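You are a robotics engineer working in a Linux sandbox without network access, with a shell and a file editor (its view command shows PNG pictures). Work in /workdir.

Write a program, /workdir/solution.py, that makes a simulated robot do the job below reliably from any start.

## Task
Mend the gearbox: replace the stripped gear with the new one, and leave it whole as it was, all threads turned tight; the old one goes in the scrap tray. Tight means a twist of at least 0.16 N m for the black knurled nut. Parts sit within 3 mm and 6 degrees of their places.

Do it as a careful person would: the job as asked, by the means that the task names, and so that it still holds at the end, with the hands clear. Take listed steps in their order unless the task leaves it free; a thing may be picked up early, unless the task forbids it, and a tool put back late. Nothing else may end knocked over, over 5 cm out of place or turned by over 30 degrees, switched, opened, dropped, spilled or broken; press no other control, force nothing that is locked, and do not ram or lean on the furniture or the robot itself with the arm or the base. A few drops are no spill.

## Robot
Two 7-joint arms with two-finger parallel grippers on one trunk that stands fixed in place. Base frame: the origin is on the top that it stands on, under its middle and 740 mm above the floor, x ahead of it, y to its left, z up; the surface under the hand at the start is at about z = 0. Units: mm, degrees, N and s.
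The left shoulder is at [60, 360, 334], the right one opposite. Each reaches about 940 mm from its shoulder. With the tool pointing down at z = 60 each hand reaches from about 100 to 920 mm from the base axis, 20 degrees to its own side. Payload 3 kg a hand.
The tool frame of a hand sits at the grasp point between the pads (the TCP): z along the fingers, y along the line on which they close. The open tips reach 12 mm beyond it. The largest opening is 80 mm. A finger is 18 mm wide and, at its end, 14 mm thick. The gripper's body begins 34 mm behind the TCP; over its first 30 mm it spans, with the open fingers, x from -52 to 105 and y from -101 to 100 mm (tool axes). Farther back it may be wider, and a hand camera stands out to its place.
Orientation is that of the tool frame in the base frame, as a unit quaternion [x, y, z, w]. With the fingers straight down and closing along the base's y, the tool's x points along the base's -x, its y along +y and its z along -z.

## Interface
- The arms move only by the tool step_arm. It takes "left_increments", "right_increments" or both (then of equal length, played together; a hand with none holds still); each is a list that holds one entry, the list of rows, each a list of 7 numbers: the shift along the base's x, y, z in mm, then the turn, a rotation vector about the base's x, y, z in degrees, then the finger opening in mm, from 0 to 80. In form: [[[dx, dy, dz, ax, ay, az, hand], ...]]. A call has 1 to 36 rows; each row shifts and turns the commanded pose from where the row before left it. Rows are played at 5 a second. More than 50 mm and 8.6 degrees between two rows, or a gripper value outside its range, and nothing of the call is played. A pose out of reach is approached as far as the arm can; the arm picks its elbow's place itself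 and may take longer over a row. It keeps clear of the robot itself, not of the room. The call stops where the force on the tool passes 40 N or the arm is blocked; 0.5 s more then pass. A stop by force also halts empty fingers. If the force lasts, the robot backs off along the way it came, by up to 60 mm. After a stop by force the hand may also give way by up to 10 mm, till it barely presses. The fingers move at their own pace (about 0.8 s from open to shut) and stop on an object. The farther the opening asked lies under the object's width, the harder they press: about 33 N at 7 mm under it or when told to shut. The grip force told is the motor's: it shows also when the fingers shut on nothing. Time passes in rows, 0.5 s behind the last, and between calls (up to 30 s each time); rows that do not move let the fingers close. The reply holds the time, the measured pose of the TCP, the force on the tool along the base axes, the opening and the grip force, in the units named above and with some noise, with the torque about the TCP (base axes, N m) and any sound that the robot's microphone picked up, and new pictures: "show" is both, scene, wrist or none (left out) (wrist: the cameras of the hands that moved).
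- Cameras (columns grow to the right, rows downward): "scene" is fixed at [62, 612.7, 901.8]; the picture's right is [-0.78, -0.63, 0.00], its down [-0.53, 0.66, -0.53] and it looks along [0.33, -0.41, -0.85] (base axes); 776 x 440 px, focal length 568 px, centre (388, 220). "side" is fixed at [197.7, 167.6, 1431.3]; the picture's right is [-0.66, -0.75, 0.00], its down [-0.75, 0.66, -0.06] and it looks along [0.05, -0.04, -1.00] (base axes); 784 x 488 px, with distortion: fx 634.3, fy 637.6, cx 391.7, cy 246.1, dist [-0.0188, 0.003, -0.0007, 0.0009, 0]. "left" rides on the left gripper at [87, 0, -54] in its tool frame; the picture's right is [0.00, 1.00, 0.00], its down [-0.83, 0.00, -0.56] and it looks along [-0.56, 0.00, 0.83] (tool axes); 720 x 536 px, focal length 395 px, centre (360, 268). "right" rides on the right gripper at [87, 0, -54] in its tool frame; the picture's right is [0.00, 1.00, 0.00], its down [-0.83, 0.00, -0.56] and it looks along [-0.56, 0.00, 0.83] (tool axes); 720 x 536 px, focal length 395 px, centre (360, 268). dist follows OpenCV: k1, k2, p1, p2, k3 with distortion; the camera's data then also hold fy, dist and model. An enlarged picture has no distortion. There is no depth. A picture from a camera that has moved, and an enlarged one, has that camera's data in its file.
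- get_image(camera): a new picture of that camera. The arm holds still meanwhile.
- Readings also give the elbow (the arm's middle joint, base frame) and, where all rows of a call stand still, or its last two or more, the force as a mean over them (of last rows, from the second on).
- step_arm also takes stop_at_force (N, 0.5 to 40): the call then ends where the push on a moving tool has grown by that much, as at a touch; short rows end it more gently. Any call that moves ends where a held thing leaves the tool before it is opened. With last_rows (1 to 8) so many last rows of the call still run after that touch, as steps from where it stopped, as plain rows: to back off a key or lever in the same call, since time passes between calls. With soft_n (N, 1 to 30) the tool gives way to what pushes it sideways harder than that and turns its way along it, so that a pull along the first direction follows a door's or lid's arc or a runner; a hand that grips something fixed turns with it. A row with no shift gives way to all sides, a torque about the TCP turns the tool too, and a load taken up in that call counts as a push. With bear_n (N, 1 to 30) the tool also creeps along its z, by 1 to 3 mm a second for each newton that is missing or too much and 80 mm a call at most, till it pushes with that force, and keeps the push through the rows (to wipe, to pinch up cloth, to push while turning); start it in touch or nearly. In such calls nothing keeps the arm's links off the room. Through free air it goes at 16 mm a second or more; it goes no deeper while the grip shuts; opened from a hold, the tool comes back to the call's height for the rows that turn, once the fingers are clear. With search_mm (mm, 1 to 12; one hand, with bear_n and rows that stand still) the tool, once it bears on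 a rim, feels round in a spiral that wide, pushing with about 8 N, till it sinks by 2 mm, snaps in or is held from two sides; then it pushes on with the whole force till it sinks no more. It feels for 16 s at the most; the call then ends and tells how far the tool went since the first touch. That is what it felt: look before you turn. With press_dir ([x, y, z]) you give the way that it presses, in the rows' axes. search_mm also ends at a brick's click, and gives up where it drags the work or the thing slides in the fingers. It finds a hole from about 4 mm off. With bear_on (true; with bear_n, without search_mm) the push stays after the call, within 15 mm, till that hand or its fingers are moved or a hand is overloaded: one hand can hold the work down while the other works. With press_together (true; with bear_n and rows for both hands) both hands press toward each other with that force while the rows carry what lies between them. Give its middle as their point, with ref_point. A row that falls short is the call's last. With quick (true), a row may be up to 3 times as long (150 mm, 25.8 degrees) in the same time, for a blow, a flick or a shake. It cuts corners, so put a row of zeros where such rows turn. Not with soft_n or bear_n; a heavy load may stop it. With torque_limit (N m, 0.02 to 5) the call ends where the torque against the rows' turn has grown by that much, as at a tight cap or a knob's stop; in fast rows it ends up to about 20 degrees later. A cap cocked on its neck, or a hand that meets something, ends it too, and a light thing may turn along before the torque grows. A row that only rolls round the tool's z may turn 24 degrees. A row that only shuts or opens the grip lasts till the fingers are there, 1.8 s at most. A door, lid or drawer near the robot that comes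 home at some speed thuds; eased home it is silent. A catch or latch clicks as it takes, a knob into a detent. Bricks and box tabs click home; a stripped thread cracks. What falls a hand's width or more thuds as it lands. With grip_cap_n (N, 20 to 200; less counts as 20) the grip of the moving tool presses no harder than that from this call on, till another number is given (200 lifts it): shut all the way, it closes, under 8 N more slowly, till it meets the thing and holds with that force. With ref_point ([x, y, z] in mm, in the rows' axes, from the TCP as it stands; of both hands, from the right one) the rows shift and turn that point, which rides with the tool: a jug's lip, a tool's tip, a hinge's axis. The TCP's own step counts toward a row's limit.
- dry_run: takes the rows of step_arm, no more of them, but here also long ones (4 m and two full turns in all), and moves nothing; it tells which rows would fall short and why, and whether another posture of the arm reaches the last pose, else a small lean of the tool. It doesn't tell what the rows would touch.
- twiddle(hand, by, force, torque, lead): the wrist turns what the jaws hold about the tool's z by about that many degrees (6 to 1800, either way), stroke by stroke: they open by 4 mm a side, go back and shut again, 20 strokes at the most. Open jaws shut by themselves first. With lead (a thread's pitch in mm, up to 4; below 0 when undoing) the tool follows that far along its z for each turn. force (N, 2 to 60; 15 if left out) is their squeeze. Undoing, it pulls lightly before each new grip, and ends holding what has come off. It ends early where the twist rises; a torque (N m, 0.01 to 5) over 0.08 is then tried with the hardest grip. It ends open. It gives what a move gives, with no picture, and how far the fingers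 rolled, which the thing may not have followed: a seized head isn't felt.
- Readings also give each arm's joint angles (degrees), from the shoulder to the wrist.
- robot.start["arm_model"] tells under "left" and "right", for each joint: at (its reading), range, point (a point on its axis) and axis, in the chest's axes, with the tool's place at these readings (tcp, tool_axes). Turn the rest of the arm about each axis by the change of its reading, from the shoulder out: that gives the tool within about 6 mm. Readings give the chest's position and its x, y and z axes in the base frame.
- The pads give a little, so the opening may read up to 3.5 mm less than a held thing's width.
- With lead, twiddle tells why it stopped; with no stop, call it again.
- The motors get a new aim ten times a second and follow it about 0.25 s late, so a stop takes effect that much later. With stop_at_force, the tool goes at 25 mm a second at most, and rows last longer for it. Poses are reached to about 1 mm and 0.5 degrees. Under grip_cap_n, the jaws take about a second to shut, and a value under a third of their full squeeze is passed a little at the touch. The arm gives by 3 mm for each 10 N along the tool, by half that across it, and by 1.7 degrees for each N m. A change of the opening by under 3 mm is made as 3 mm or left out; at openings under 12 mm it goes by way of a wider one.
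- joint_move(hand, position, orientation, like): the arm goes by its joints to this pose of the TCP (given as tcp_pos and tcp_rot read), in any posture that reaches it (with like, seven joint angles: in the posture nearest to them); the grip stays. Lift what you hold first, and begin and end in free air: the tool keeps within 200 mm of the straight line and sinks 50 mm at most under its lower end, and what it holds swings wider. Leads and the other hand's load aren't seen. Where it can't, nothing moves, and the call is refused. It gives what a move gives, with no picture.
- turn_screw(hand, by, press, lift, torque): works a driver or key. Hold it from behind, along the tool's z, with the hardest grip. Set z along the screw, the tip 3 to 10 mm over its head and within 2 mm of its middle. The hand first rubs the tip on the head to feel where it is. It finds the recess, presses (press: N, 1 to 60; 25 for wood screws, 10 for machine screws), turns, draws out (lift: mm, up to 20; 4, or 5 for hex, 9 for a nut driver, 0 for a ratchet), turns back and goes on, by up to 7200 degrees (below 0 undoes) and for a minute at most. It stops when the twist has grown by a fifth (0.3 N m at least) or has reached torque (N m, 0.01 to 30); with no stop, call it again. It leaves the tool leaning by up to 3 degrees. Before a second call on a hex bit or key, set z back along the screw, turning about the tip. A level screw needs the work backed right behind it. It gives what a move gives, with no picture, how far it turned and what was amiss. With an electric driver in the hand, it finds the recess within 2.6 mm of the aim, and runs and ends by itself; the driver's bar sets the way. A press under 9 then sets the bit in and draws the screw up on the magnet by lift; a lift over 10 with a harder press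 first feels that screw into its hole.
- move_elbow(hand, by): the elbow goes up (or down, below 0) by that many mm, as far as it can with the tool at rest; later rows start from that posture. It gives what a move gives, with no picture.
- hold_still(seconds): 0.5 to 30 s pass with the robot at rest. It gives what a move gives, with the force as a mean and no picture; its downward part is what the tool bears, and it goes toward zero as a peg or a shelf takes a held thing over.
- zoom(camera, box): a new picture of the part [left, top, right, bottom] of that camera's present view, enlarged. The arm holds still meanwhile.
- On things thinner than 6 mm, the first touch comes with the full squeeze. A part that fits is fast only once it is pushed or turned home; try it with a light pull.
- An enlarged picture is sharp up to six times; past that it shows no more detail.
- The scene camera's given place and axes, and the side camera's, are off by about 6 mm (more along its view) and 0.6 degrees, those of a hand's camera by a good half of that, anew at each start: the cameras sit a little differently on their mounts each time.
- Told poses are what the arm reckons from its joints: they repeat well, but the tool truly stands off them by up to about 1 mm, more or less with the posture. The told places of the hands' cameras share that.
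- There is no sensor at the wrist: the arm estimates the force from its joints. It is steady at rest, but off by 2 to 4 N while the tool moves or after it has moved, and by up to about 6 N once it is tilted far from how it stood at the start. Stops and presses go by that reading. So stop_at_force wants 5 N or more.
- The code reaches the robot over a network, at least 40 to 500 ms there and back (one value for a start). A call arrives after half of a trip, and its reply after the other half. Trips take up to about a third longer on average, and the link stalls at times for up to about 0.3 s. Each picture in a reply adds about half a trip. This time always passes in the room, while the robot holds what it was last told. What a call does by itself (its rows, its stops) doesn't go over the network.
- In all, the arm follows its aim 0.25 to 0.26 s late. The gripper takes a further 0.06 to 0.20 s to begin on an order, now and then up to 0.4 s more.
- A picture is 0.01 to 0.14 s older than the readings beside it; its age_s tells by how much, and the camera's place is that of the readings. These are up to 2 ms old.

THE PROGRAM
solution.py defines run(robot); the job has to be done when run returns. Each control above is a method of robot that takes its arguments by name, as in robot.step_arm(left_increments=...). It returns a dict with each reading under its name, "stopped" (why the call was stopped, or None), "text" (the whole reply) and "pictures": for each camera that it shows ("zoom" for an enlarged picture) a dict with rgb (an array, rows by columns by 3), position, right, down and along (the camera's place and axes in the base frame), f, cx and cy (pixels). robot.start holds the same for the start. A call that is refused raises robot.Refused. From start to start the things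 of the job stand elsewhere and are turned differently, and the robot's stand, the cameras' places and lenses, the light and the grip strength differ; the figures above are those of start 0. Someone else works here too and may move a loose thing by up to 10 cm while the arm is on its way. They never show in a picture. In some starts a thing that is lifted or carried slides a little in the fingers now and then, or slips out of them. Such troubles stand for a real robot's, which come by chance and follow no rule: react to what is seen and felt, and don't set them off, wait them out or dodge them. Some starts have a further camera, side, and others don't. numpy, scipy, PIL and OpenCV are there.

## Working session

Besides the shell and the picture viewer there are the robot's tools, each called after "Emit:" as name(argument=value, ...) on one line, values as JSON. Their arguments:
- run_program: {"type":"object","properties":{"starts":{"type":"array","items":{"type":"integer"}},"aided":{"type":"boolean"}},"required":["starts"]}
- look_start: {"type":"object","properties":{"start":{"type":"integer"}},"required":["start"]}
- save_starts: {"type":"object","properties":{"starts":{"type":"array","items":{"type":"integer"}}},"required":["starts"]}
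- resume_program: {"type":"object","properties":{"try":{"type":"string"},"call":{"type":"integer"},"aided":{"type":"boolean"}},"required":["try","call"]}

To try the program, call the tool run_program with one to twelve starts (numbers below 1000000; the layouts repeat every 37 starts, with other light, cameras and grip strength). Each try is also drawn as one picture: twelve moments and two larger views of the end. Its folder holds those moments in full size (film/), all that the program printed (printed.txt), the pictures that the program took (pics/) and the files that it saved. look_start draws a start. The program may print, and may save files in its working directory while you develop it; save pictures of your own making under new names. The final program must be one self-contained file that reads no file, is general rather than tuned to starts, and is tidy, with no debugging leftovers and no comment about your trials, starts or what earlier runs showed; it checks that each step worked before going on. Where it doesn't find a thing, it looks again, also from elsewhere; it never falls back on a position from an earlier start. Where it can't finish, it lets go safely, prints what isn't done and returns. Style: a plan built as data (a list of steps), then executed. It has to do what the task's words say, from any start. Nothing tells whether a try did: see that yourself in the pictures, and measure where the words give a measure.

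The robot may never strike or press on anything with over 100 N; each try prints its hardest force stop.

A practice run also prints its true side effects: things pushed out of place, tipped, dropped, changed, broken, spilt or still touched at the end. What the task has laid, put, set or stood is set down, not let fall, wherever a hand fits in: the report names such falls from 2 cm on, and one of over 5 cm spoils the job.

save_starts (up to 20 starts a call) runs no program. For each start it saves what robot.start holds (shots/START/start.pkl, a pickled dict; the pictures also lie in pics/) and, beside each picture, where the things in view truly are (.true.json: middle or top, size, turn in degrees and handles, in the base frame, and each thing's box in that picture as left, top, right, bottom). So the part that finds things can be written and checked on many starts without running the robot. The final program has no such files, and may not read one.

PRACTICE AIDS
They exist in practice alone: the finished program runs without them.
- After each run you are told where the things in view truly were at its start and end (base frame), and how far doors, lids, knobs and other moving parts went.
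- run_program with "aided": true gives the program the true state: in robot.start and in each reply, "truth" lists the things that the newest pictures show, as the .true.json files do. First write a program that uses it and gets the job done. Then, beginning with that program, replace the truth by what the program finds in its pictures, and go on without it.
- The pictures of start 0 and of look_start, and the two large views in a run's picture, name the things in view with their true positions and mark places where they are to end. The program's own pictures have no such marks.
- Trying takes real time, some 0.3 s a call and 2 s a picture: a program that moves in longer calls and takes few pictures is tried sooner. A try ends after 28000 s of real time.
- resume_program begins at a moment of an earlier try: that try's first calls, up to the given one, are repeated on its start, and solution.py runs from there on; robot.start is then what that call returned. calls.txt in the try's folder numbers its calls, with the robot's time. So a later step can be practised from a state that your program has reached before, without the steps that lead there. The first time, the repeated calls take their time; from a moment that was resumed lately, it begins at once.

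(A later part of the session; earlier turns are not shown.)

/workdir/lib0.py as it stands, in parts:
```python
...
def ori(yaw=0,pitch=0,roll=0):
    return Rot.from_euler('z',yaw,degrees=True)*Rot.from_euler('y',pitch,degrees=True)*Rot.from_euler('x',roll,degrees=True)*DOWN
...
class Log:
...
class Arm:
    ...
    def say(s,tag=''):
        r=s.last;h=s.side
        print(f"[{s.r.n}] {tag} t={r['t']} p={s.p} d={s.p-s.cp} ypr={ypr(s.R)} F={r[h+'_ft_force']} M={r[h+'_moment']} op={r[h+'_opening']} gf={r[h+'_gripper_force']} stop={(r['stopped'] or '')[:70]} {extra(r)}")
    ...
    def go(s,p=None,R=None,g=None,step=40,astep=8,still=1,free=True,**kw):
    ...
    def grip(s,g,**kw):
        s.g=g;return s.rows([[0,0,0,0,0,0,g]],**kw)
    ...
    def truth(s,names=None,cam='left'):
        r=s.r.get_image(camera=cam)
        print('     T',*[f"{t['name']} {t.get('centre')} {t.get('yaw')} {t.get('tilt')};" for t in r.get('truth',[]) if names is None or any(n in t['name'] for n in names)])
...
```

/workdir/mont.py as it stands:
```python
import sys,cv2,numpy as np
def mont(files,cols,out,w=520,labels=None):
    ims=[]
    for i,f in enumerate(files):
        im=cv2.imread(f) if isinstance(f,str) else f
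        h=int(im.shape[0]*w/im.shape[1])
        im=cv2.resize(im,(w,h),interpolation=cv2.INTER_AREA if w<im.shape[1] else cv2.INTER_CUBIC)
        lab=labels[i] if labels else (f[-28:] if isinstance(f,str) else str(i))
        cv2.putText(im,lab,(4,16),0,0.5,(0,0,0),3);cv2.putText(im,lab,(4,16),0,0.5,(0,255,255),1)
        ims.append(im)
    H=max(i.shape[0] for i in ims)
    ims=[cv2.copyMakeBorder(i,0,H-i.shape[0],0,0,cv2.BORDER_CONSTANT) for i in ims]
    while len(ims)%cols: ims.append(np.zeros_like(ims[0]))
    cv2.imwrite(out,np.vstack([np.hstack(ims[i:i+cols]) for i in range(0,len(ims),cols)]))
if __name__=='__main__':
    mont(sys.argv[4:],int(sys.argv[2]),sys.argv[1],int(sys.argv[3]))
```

```bash
cd /workdir; ls; cat lib0.py; cat solution.py; ls runs; tail -5 runs/013_start1/calls.txt
```

```text
__pycache__
dump.py
dump2.py
dump3.py
lib0.py
mont.py
pics
runs
shots
solution.py
start0
v
import numpy as np, os, sys, time, pickle
from scipy.spatial.transform import Rotation as Rot
np.set_printoptions(precision=2,suppress=True,linewidth=160)
DOWN=Rot.from_quat([0,1,0,0])
def ori(yaw=0,pitch=0,roll=0):
    return Rot.from_euler('z',yaw,degrees=True)*Rot.from_euler('y',pitch,degrees=True)*Rot.from_euler('x',roll,degrees=True)*DOWN
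def ypr(R): return (R*DOWN.inv()).as_euler('ZYX',degrees=True)
class Log:
    def __init__(s,robot):
        s.r=robot;s.start=robot.start;s.Refused=robot.Refused;s.f=open('log.pkl','wb');s.n=0
        pickle.dump(('start',{},robot.start),s.f)
    def __getattr__(s,name):
        def call(**kw):
            rep=getattr(s.r,name)(**kw);s.n+=1
            pickle.dump((name,kw,rep),s.f);s.f.flush()
            return rep
        return call
def extra(rep):
    return ' | '.join(l for l in rep['text'].split('\n') if not l.startswith(('head pan','stopped in','stops so','left_','right_','chest','t:','left joints allow','right joints allow')))
class Arm:
    def __init__(s,robot,side):
        s.r=robot;s.side=side;s.upd(robot.start);s.g=robot.start[side+'_opening'];s.sync()
    def sync(s): s.cp=s.p.copy();s.cR=s.R;s.k=1
    def upd(s,rep):
        s.last=rep
        s.p=np.array(rep[s.side+'_tcp_pos'],float);s.R=Rot.from_quat(rep[s.side+'_tcp_rot'])
        return rep
    def say(s,tag=''):
        r=s.last;h=s.side
        print(f"[{s.r.n}] {tag} t={r['t']} p={s.p} d={s.p-s.cp} ypr={ypr(s.R)} F={r[h+'_ft_force']} M={r[h+'_moment']} op={r[h+'_opening']} gf={r[h+'_gripper_force']} stop={(r['stopped'] or '')[:70]} {extra(r)}")
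    def rows(s,rows,**kw):
        rep=s.upd(s.r.step_arm(**{s.side+'_increments':[[list(map(float,r)) for r in rows]]},**kw))
        for r in rows: s.cp=s.cp+r[:3];s.cR=Rot.from_rotvec(r[3:6],degrees=True)*s.cR
        if 'out of reach' in rep['text']: s.say('REACH');raise RuntimeError('reach')
        if rep['stopped'] and 'stop_at_force' not in kw and 'torque_limit' not in kw and 'bear_n' not in kw: s.say('STOP');raise RuntimeError('stop')
        if rep['stopped'] or 'bear_n' in kw or 'soft_n' in kw: s.sync()
        return rep
    def go(s,p=None,R=None,g=None,step=40,astep=8,still=1,free=True,**kw):
        p=s.cp if p is None else np.array(p,float);R=s.cR if R is None else R
        if g is not None:s.g=g
        d=p-s.cp
        def un(R,pos):
            y,pi,ro=ypr(R);mid=np.degrees(np.arctan2(pos[1]+360,pos[0]-60))+45 if s.side=='right' else np.degrees(np.arctan2(pos[1]-360,pos[0]-60))-45
            return np.array([(y-mid+180)%360-180+mid,pi,ro])
        e0,e1=un(s.cR,s.cp),un(R,p)
        n=int(max(1,np.ceil(np.linalg.norm(d)/step),np.ceil(np.linalg.norm(e1-e0)/astep)))
        Rs=[ori(*(e0+(e1-e0)*i/n)) for i in range(n+1)]
        rows=[[*(d/n),*(Rs[i+1]*Rs[i].inv()).as_rotvec(degrees=True),s.g] for i in range(n)]+[[0,0,0,0,0,0,s.g]]*still
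        while len(rows)>36:
            s.rows(rows[:30]);rows=rows[30:]
        rep=s.rows(rows,**kw)
        if free and np.linalg.norm(d)>5 and not rep['stopped']:
            s.k+=1;w=1/s.k
            s.cp=s.cp+w*(s.p-s.cp);s.cR=Rot.from_rotvec(w*(s.R*s.cR.inv()).as_rotvec())*s.cR
        return rep
    def grip(s,g,**kw):
        s.g=g;return s.rows([[0,0,0,0,0,0,g]],**kw)
    def tw(s,**kw):
        s.upd(s.r.twiddle(hand=s.side,**kw));s.g=s.last[s.side+'_opening'];s.sync();s.say('twiddle %s'%kw)
    def truth(s,names=None,cam='left'):
        r=s.r.get_image(camera=cam)
        print('     T',*[f"{t['name']} {t.get('centre')} {t.get('yaw')} {t.get('tilt')};" for t in r.get('truth',[]) if names is None or any(n in t['name'] for n in names)])
def look_pose(target,dist,yaw,elev):
    R=ori(yaw,pitch=(elev-55.85))
    along=R.apply([-0.5613,0,0.8276]);cam=np.array(target)-along*dist
    return cam-R.apply([87,0,-54]),R
def readlog(path):
    out=[]
    with open(path,'rb') as f:
        while True:
            try: out.append(pickle.load(f))
            except EOFError: return out
import sys;sys.path.insert(0,'/workdir')
from lib0 import *
def run(robot):
    robot=Log(robot);T0=time.time()
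    A=Arm(robot,'right')
    c=np.array([307.3,27.0,0.]);a=-105.3;u=np.array([np.cos(np.radians(a)),np.sin(np.radians(a)),0])
    P=lambda x,z:c+u*x+[0,0,z]
    R=ori(a+180);RP=ori(90);Z=np.array([0,0,1.])
    def park(xy,z,op,name):
        A.go(A.cp*[1,1,0]+190*Z);A.go([*xy,190],RP);A.go([*xy,z+8])
        A.go([*xy,z-4],step=2,stop_at_force=5,free=False);A.say('down '+name)
        A.grip(op);A.say('open');A.go([*xy,70]);A.truth([name],'right');A.go([*xy,190])
    A.go(P(0,180),R,62);print(A.last['right_joint angles']);A.truth(['frame','cover'],'right');A.go(P(0,125));A.grip(0,show='wrist');A.say('cover')
    for i in range(4):
        A.go(A.cp+5*Z,step=2,free=False,stop_at_force=10);A.say('lift')
        if A.last['stopped']:return
    A.truth(['cover'],'right');park((420,280),25,62,'cover')
    for x,z,xy,zp,op,name in[(45,131,(330,330),39,35,'yellow'),(15,107,(330,260),25,62,'green'),(-15,98,(403,-270),29,62,'stripped')]:
        A.go(P(x,180),R,op);A.truth(['frame',name],'right');A.go(P(x,z),stop_at_force=8);A.say('at');A.grip(0,show='wrist');A.say(name)
        for i in range(4):
            A.go(A.cp+10*Z,step=2,free=False,stop_at_force=10);A.say('lift')
            if A.last['stopped']:return
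        A.truth([name],'right');park(xy,zp,op,name)
    A.go(P(-15,180),R);A.truth(None,'right');print('real',time.time()-T0)
003_start0
004_start0
005_start0
006_start0
007_start1
008_start0
009_start0
010_start1
011_start1
012_start1
013_start1
156 368.9 s step_arm
157 369.3 s get_image
158 371.4 s step_arm
159 374.2 s step_arm
160 374.6 s get_image
```

```bash
cd /workdir; ls runs/013_start1 runs/013_start1/pics runs/013_start1/film; cat runs/013_start1/printed.txt | cut -c1-260 | tail -60; cat shots/1/pics/*right.true.json | head -80
```

```text
runs/013_start1:
calls.txt
film
film.png
log.pkl
pics
printed.txt
solution.py

runs/013_start1/film:
00_144s.png
01_152s.png
02_177s.png
03_192s.png
04_222s.png
05_239s.png
06_268s.png
07_283s.png
08_316s.png
09_334s.png
10_374s.png
11_375s.png

runs/013_start1/pics:
123_right.json
123_right.png
125_right.json
125_right.png
130_right.json
130_right.png
138_right.json
138_right.png
141_right.json
141_right.png
144_right.json
144_right.png
149_right.json
149_right.png
157_right.json
157_right.png
160_right.json
160_right.png
162_right.json
162_right.png
168_right.json
168_right.png
176_right.json
176_right.png
179_right.json
179_right.png
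181_right.json
181_right.png
187_right.json
187_right.png
194_right.json
194_right.png
198_right.json
198_right.png
[-31.9, -49.4, 89.4, 139.7, 60.4, 60.4, -58.3]
     T gearbox frame [307.0, 27.0, 72.0] -105.0 0; clear gear cover [307.0, 27.0, 120.0] -105.0 0;
[4] cover t=256.4 p=[307.6  26.5 125.1] d=[ 0.03 -0.3   0.03] ypr=[74.47 -0.02 -0.16] F=[-1.1, 0.0, 1.0] M=[0.22, -0.09, 0.11] op=45.6 gf=28.8 stop= 
[5] lift t=258.2 p=[307.4  27.3 130. ] d=[-0.17  0.5  -0.07] ypr=[74.47 -0.02 -0.16] F=[-0.2, -0.4, -2.7] M=[0.14, 0.05, 0.11] op=45.6 gf=29.2 stop= 
[6] lift t=259.9 p=[307.9  27.1 135.5] d=[0.33 0.3  0.43] ypr=[74.47 -0.02 -0.16] F=[-1.3, 0.5, -4.5] M=[0.07, -0.12, 0.24] op=45.6 gf=29.0 stop= 
[7] lift t=261.5 p=[307.8  27.1 140.1] d=[0.23 0.3  0.03] ypr=[74.47  0.14 -0.18] F=[-0.6, 0.6, -2.7] M=[0.02, -0.14, 0.19] op=45.6 gf=28.2 stop= 
[8] lift t=263.2 p=[307.8  27.1 145.6] d=[0.23 0.3  0.53] ypr=[74.47 -0.02 -0.16] F=[-2.0, 0.6, -4.3] M=[-0.09, -0.13, 0.15] op=45.6 gf=28.6 stop= 
     T clear gear cover [308.0, 27.0, 140.0] -105.0 0;
[13] down cover t=271.7 p=[420.4 280.7  24.6] d=[0. 0. 0.] ypr=[89.84 -0.08  0.08] F=[-1.2, -0.3, 0.7] M=[0.1, 0.11, 0.25] op=45.6 gf=29.4 stop=stopped in row 7 (right hand): the force on the tool changed by as muc 
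[14] open t=272.9 p=[420.4 280.7  24.6] d=[0. 0. 0.] ypr=[89.84 -0.08  0.08] F=[-1.3, -0.3, 0.6] M=[0.1, 0.12, 0.25] op=62.4 gf=0.0 stop= 
     T clear gear cover [420.0, 281.0, 16.0] -90.0 0;
     T gearbox frame [307.0, 27.0, 72.0] -105.0 0; yellow output gear [295.0, -17.0, 119.0] -105.0 0;
[20] at t=283.1 p=[296.3 -16.5 131.1] d=[ 0.7  -0.08  0.08] ypr=[75.05 -0.11 -0.23] F=[-1.8, -0.6, 1.0] M=[0.19, -0.03, 0.09] op=35.5 gf=0.1 stop= 
[21] yellow t=284.4 p=[296.1 -16.5 131.1] d=[ 0.5  -0.08  0.08] ypr=[75.05 -0.11 -0.23] F=[-2.1, -0.5, 1.2] M=[0.21, 0.03, 0.08] op=15.2 gf=29.3 stop= 
[22] lift t=286.6 p=[295.7 -16.5 141. ] d=[ 0.1  -0.08 -0.02] ypr=[75.05 -0.18 -0.14] F=[-2.1, -0.7, -3.6] M=[0.05, -0.13, 0.17] op=15.2 gf=28.3 stop= 
[23] lift t=288.7 p=[295.9 -16.8 150.8] d=[ 0.3  -0.38 -0.22] ypr=[75.05 -0.11 -0.23] F=[-1.7, -0.7, -3.0] M=[-0.03, -0.12, 0.04] op=15.2 gf=28.8 stop= 
[24] lift t=290.7 p=[296.  -17.  161.1] d=[ 0.4  -0.58  0.08] ypr=[75.05 -0.11 -0.23] F=[-2.1, -0.9, -2.7] M=[-0.08, -0.16, 0.15] op=15.2 gf=29.0 stop= 
[25] lift t=292.8 p=[296.3 -16.5 171.3] d=[ 0.7  -0.08  0.28] ypr=[75.05 -0.11 -0.23] F=[-0.8, -1.1, -4.1] M=[0.15, -0.11, 0.09] op=15.2 gf=29.3 stop= 
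     T yellow output gear [296.0, -17.0, 159.0] -107.0 0;
[30] down yellow t=301.9 p=[329.8 330.6  39.7] d=[0. 0. 0.] ypr=[89.84 -0.08 -0.08] F=[-0.5, -0.7, 0.9] M=[0.18, 0.15, 0.24] op=15.2 gf=29.6 stop=stopped in row 7 (right hand): the force on the tool changed by as muc 
[31] open t=303.3 p=[329.8 330.6  39.6] d=[ 0.   0.  -0.1] ypr=[89.84 -0.08 -0.08] F=[0.0, -0.8, 0.5] M=[0.18, 0.16, 0.23] op=35.5 gf=0.1 stop= 
     T yellow output gear [329.0, 330.0, 27.0] -92.0 0;
     T gearbox frame [307.0, 27.0, 72.0] -105.0 0; green gear [303.0, 12.0, 103.0] -105.0 0;
[37] at t=313.9 p=[304.   12.3 106.8] d=[ 0.53 -0.19 -0.16] ypr=[74.79  0.02  0.16] F=[-1.0, 1.0, -1.2] M=[0.06, -0.23, 0.12] op=62.4 gf=0.1 stop= 
[38] green t=315.8 p=[303.6  12.3 106.6] d=[ 0.13 -0.19 -0.36] ypr=[74.79  0.02  0.16] F=[-0.8, 0.8, -1.2] M=[0.07, -0.2, 0.1] op=46.8 gf=28.8 stop= 
[39] lift t=318.1 p=[303.5  12.1 116.3] d=[ 0.03 -0.39 -0.66] ypr=[74.79  0.02  0.16] F=[-1.3, -0.5, -2.5] M=[0.18, -0.27, 0.09] op=46.8 gf=28.3 stop= 
[40] lift t=320.1 p=[303.7  12.1 126.2] d=[ 0.23 -0.39 -0.76] ypr=[74.79  0.02  0.16] F=[-2.1, 0.3, -2.3] M=[-0.03, -0.31, 0.16] op=46.8 gf=29.2 stop= 
[41] lift t=322.2 p=[303.8  12.  136.9] d=[ 0.33 -0.49 -0.06] ypr=[74.79  0.02  0.16] F=[-0.4, 0.8, -2.9] M=[-0.13, -0.17, 0.27] op=46.8 gf=29.1 stop= 
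[42] lift t=324.2 p=[303.4  11.9 146. ] d=[-0.07 -0.59 -0.96] ypr=[74.79  0.02  0.16] F=[-0.5, 0.1, -2.3] M=[0.04, -0.12, 0.06] op=46.8 gf=28.4 stop= 
     T green gear [303.0, 12.0, 143.0] -105.0 0;
[47] down green t=333.6 p=[330.7 260.2  24.7] d=[0. 0. 0.] ypr=[90.16 -0.    0.16] F=[-1.5, -0.5, -0.1] M=[0.17, -0.18, 0.3] op=46.8 gf=28.3 stop=stopped in row 7 (right hand): the force on the tool changed by as muc 
[48] open t=335.6 p=[330.8 260.2  24.6] d=[ 0.1  0.  -0.1] ypr=[90.16 -0.    0.16] F=[-1.9, -1.0, 1.3] M=[0.21, -0.22, 0.3] op=61.6 gf=0.0 stop= 
     T green gear [330.0, 260.0, 21.0] -90.0 0;
     T gearbox frame [307.0, 27.0, 72.0] -105.0 0; stripped gear [311.0, 41.0, 94.0] -105.0 0;
[54] at t=346.6 p=[311.1  41.4  97.9] d=[-0.13 -0.05 -0.08] ypr=[74.79 -0.07  0.09] F=[-0.9, -0.7, 0.2] M=[0.04, -0.04, 0.33] op=61.6 gf=0.0 stop= 
[55] stripped t=348.5 p=[311.1  41.4  97.8] d=[-0.13 -0.05 -0.18] ypr=[74.79 -0.07  0.09] F=[-1.1, -0.6, 0.3] M=[0.05, -0.06, 0.32] op=46.8 gf=29.3 stop= 
[56] lift t=350.8 p=[311.2  41.4 108.4] d=[-0.03 -0.05  0.42] ypr=[74.79 -0.07  0.09] F=[-1.7, -0.8, -1.9] M=[0.07, -0.12, 0.14] op=46.8 gf=28.8 stop= 
[57] lift t=352.8 p=[311.6  41.  118.2] d=[ 0.37 -0.45  0.22] ypr=[74.79 -0.07  0.09] F=[-1.0, -0.3, -2.8] M=[0.04, -0.04, 0.14] op=46.8 gf=29.1 stop= 
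[58] lift t=354.9 p=[311.2  41.2 128.1] d=[-0.03 -0.25  0.12] ypr=[74.79 -0.07  0.09] F=[-0.5, -0.5, -3.3] M=[0.17, -0.05, 0.19] op=46.8 gf=28.6 stop= 
[59] lift t=357.1 p=[311.6  41.  137.9] d=[ 0.37 -0.45 -0.08] ypr=[74.79 -0.07  0.09] F=[-1.2, -0.3, -3.2] M=[0.05, -0.15, 0.1] op=46.8 gf=28.4 stop= 
     T stripped gear [311.0, 41.0, 134.0] -105.0 0;
[64] down stripped t=366.2 p=[ 403.7 -270.5   28.6] d=[0. 0. 0.] ypr=[89.84  0.08 -0.08] F=[-1.9, -1.1, 1.8] M=[0.04, -0.14, 0.29] op=46.8 gf=29.2 stop=stopped in row 6 (right hand): the force on the tool changed by as muc 
[65] open t=367.5 p=[ 403.7 -270.5   28.6] d=[0. 0. 0.] ypr=[89.84  0.08 -0.08] F=[-0.6, -0.1, 0.1] M=[0.04, -0.02, 0.22] op=61.6 gf=0.1 stop= 
     T stripped gear [403.0, -270.0, 25.0] -90.0 0;
     T gearbox frame [307.0, 27.0, 72.0] -105.0 0; blue gear [319.0, 70.0, 85.0] -105.0 0; new gear [228.0, 283.0, 21.0] -112.0 0; green gear [330.0, 260.0, 21.0] -90.0 0; yellow output gear [329.0, 330.0, 27.0] -92.0 0; clear gear cover [420.0, 281.0, 16.0] -
real 254.93345475196838
{"time_s": 0.0, "things": [{"name": "gearbox frame", "centre": [308.0, 27.0, 72.0], "size": [200.0, 110.0, 121.0], "yaw": -106.0, "tilt": 0, "foot_top_z": [12.0, 133.0]}, {"name": "blue gear", "centre": [321.0, 70.0, 85.0], "size": [48.0, 47.0, 18.0], "yaw": -106.0, "tilt": 0, "foot_top_z": [76.0, 94.0]}, {"name": "new gear", "centre": [228.0, 283.0, 21.0], "size": [47.0, 48.0, 18.0], "yaw": -112.0, "tilt": 0, "foot_top_z": [12.0, 30.0]}, {"name": "green gear", "centre": [304.0, 13.0, 103.0], "size": [47.0, 48.0, 18.0], "yaw": -106.0, "tilt": 0, "foot_top_z": [94.0, 112.0]}, {"name": "yellow output gear", "centre": [296.0, -16.0, 119.0], "size": [47.0, 48.0, 30.0], "yaw": -106.0, "tilt": 0, "foot_top_z": [104.0, 134.0]}, {"name": "clear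 gear cover", "centre": [308.0, 27.0, 120.0], "size": [194.0, 46.0, 8.0], "yaw": -106.0, "tilt": 0, "foot_top_z": [116.0, 124.0]}, {"name": "black knurled nut", "centre": [332.0, 107.0, 132.0], "size": [27.0, 27.0, 16.0], "yaw": -106.0, "tilt": 0, "foot_top_z": [124.0, 140.0]}, {"name": "black knurled nut", "centre": [285.0, -53.0, 132.0], "size": [27.0, 27.0, 16.0], "yaw": -106.0, "tilt": 0, "foot_top_z": [124.0, 140.0]}, {"name": "stripped gear", "centre": [313.0, 41.0, 94.0], "size": [47.0, 48.0, 18.0], "yaw": -106.0, "tilt": 0, "foot_top_z": [85.0, 103.0]}, {"name": "scrap", "top": [403.0, -270.0, 16.0], "size": [104.0, 104.0], "yaw": -90.0}, {"name": "gearbox repair leaflet", "centre": [595.0, 18.0, 133.0], "size": [420.0, 193.0, 265.0], "yaw": -91.0, "tilt": 0, "foot_top_z": [0.0, 265.0], "box": [365, 78, 720, 456]}, {"name": "scrap tray", "centre": [403.0, -270.0, 25.0], "size": [110.0, 110.0, 25.0], "yaw": -90.0, "tilt": 0, "foot_top_z": [12.0, 37.0], "box": [191, 0, 341, 32]}, {"name": "teal t-shirt", "centre": [323.0, 527.0, 45.0], "corners": [[176.0, 525.0, 1.0], [332.0, 425.0, 90.0], [429.0, 555.0, 1.0], [324.0, 686.0, 2.0]], "top_z": 133.0, "own_corners": [[333.0, 521.0, 55.0], [339.0, 612.0, 1.0], [344.0, 543.0, 1.0], [203.0, 565.0, 1.0]], "lies_open": 0.13, "neck": [288.0, 543.0, 4.0]}, {"name": "gearbox repair kit board", "centre": [337.0, 24.0, 6.0], "size": [740.0, 280.0, 12.0], "yaw": -90.0, "tilt": 0, "foot_top_z": [0.0, 12.0], "box": [179, 0, 720, 58]}]}
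```

```bash
cd /workdir; python3 mont.py v/a.png 3 640 runs/013_start1/pics/{123,138,141,157,160,176,179,194,198}_right.png
```

```text
(no output)
```

View /workdir/v/a.png

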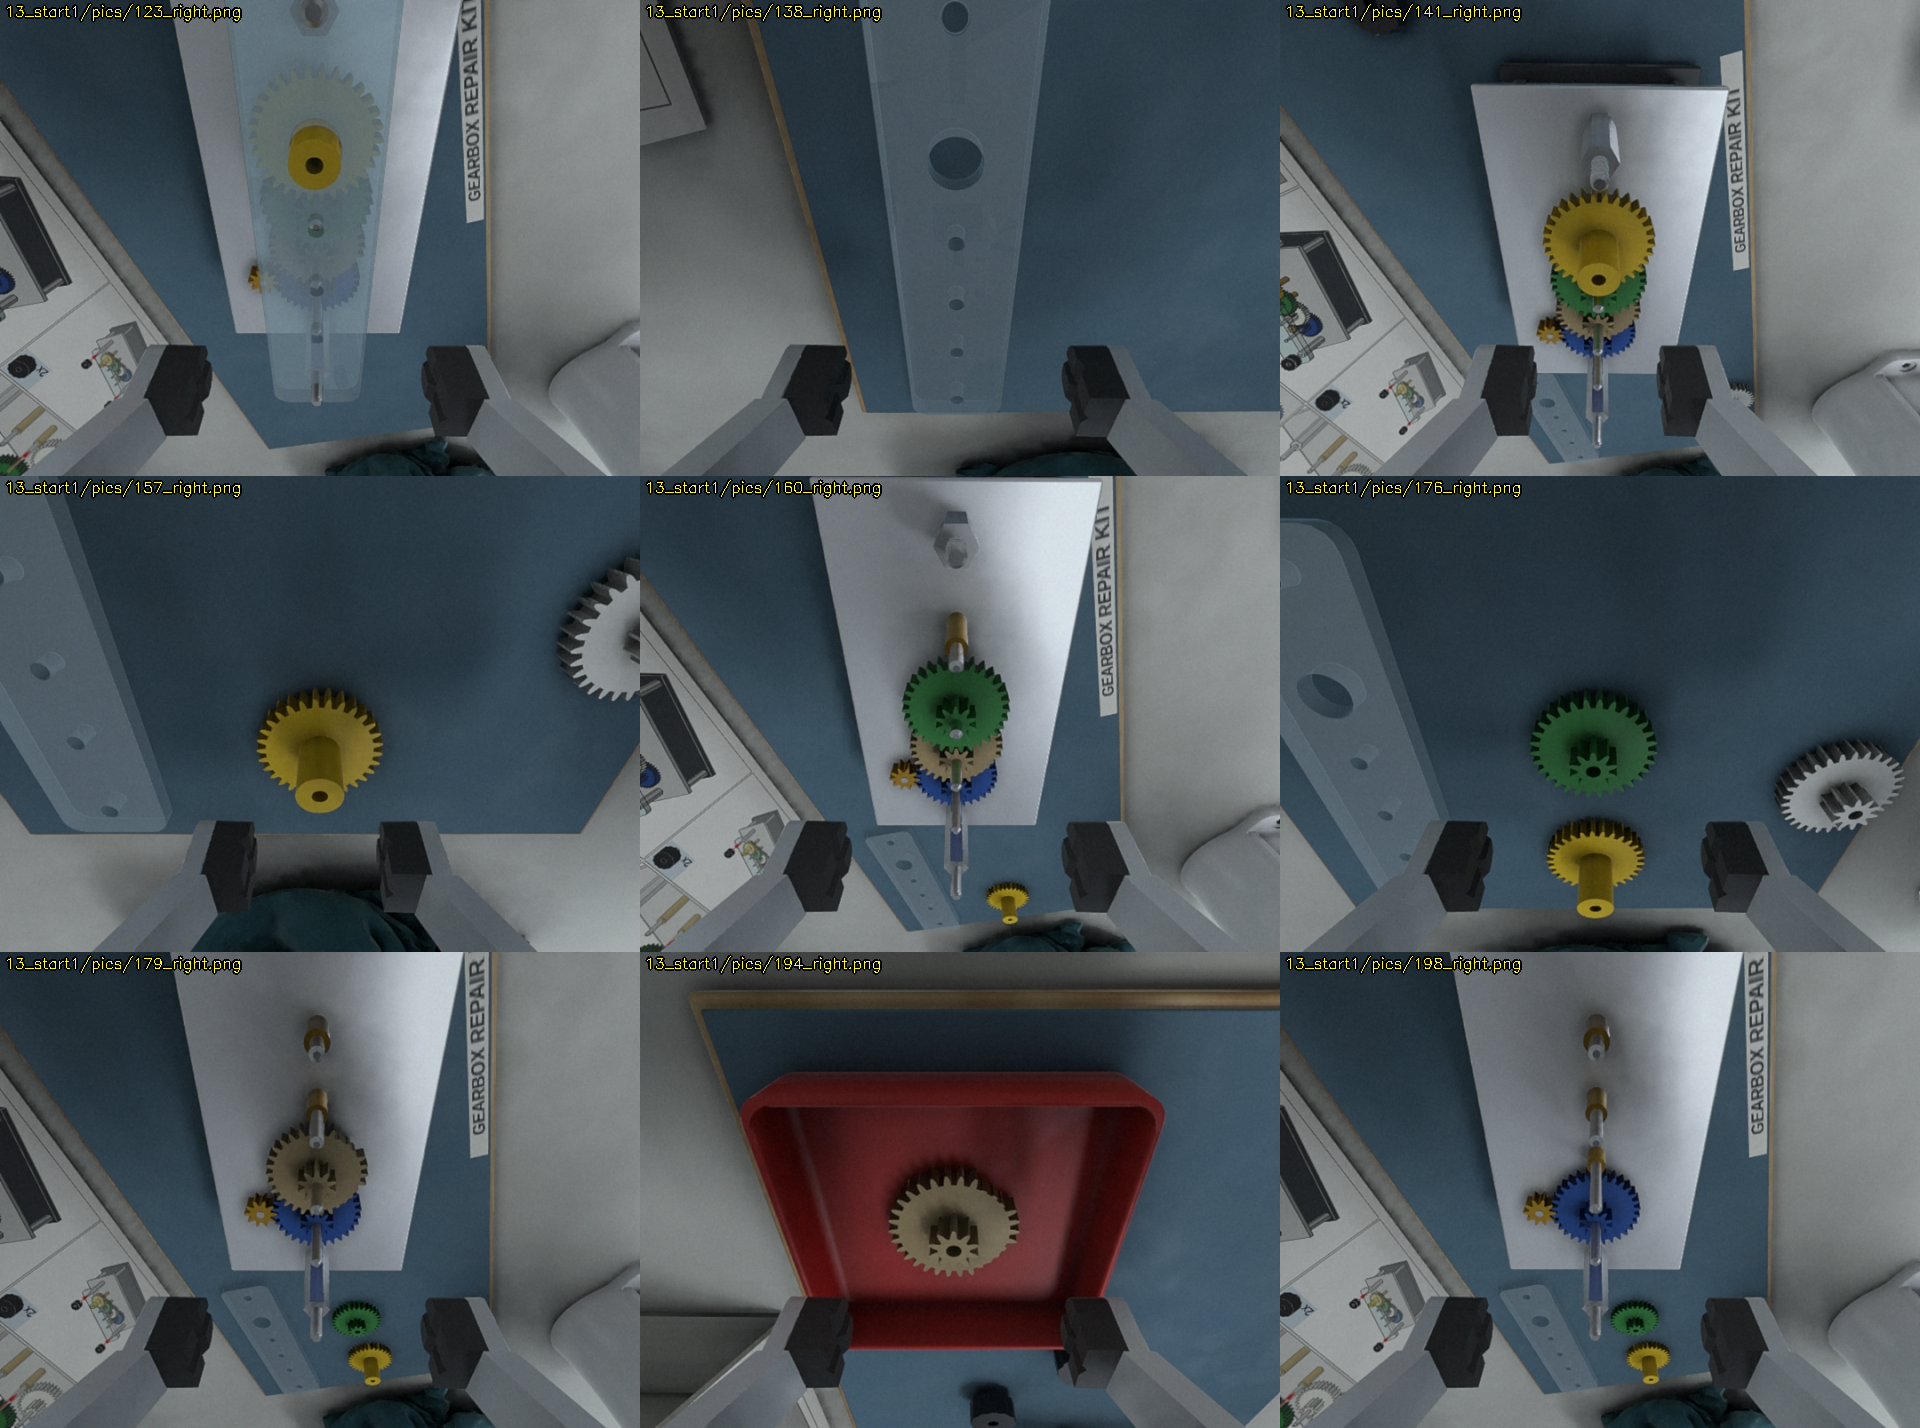

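```bash
cd /workdir; cat > solution.py <<'E'
import sys;sys.path.insert(0,'/workdir')
from lib0 import *
def run(robot):
    robot=Log(robot);T0=time.time()
    A=Arm(robot,'right')
    c=np.array([307.3,27.0,0.]);a=-105.3;u=np.array([np.cos(np.radians(a)),np.sin(np.radians(a)),0]);v=np.array([-u[1],u[0],0])
    P=lambda x,z,y=0:c+u*x+v*y+[0,0,z]
    R=ori(a+180);Z=np.array([0,0,1.])
    A.go([228,283,190],ori(140),62);A.go([228,283,70]);A.truth(['new'],'right');A.go([228,283,25.5],stop_at_force=8);A.grip(0,show='wrist');A.say('new')
    A.go([228,283,190]);A.go(P(-15,190),R);A.go(P(-15,142));A.truth(['new','frame'],'right')
    A.go(P(-15,94),step=2,stop_at_force=6,free=False);A.say('in phase');A.truth(['new','frame','blue'],'right')
    A.go(P(-15,112),step=2,free=False);A.go(None,ori(a+186));A.go(P(-15,94),step=1,stop_at_force=6,free=False);A.say('6 off');A.truth(['new','frame','blue'],'right')
    A.go(P(-15,112),step=2,free=False);A.go(None,ori(a+180))
    for dx,dy in[(1,0),(0,1.6),(-2.2,0)]:
        A.go(P(-15,142),step=4,free=False);A.go(P(-15+dx,142,dy),free=False);A.say('over')
        A.go(P(-15+dx,120,dy),step=1,stop_at_force=6,free=False);A.say('off %s %s'%(dx,dy));A.truth(['new','frame'],'right')
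    A.go(P(-15,142),step=4,free=False)
    print('real',time.time()-T0)
E
```

```text
(no output)
```

Emit:
resume_program(try="013_start1", call=160, aided=true)

```text
start 1: the program crashed; ended at 378 s after 1 calls; force stops 0; side effects: none; picture: runs/014_start1/film.png
truly, at the start (base frame, mm): gearbox frame middle [308.0, 27.0, 72.0], turned -106.0 degrees; blue gear middle [321.0, 70.0, 85.0], turned -106.0 degrees; new gear middle [228.0, 283.0, 21.0], turned -112.0 degrees; green gear middle [304.0, 13.0, 103.0], turned -106.0 degrees; yellow output gear middle [296.0, -16.0, 119.0], turned -106.0 degrees; clear gear cover middle [308.0, 27.0, 120.0], turned -106.0 degrees; black knurled nut middle [332.0, 107.0, 132.0], turned -106.0 degrees; black knurled nut middle [285.0, -53.0, 132.0], turned -106.0 degrees; stripped gear middle [313.0, 41.0, 94.0], turned -106.0 degrees; scrap top [403.0, -270.0, 16.0], turned -90.0 degrees; gearbox repair leaflet middle [595.0, 18.0, 133.0], turned -91.0 degrees; scrap tray middle [403.0, -270.0, 25.0], turned -90.0 degrees; teal t-shirt middle [323.0, 527.0, 45.0], its own corners (two of the hem, then the upper outer ends) [[333.0, 521.0, 55.0], [339.0, 612.0, 1.0], [344.0, 543.0, 1.0], [203.0, 565.0, 1.0]], the middle of its top edge [288.0, 543.0, 4.0], 13% lying open; gearbox repair kit board middle [337.0, 24.0, 6.0], turned -90.0 degrees
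truly, at the end (base frame, mm): gearbox frame middle [307.0, 27.0, 72.0], turned -105.0 degrees; blue gear middle [319.0, 70.0, 85.0], turned -105.0 degrees; new gear middle [228.0, 283.0, 21.0], turned -112.0 degrees; green gear middle [330.0, 260.0, 21.0], turned -89.0 degrees; yellow output gear middle [329.0, 330.0, 27.0], turned -92.0 degrees; clear gear cover middle [420.0, 281.0, 16.0], turned -90.0 degrees; black knurled nut middle [339.0, -182.0, 20.0], turned 20.0 degrees; stripped gear middle [384.0, -241.0, 35.0], turned -88.0 degrees; scrap top [397.0, -269.0, 16.0], turned -88.0 degrees; gearbox repair kit board middle [337.0, 24.0, 6.0], turned -90.0 degrees; teal t-shirt middle [323.0, 527.0, 45.0], its own corners (two of the hem, then the upper outer ends) [[333.0, 521.0, 55.0], [339.0, 612.0, 1.0], [344.0, 543.0, 1.0], [203.0, 565.0, 1.0]], the middle of its top edge [288.0, 543.0, 4.0], 13% lying open; gearbox repair leaflet middle [595.0, 18.0, 133.0], turned -91.0 degrees
[1] REACH t=378.3 p=[247.1 227.2 191. ] d=[ 19.1 -55.8   1. ] ypr=[121.33  -0.16  -0.04] F=[-1.3, -1.9, -0.7] M=[0.28, -0.29, 0.02] op=61.6 gf=0.0 stop= right hand out of reach, approached as far as the arm can: row 7 (row 7: the arm would meet the other arm; short by 12.0 mm and 4.0 degrees) | hardest press of base, trunk or arm so far: 133 N
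Traceback (most recent call last):
  File "solution.py", line 9, in run
    A.go([228,283,190],ori(140),62);A.go([228,283,70]);A.truth(['new'],'right');A.go([228,283,25.5],stop_at_force=8);A.grip(0,show='wrist');A.say('new')
    ~~~~^^^^^^^^^^^^^^^^^^^^^^^^^^^
  File "/workdir/lib0.py", line 51, in go
    rep=s.rows(rows,**kw)
  File "/workdir/lib0.py", line 34, in rows
    if 'out of reach' in rep['text']: s.say('REACH');raise RuntimeError('reach')
                                                     ^^^^^^^^^^^^^^^^^^^^^^^^^^^
RuntimeError: reach
```

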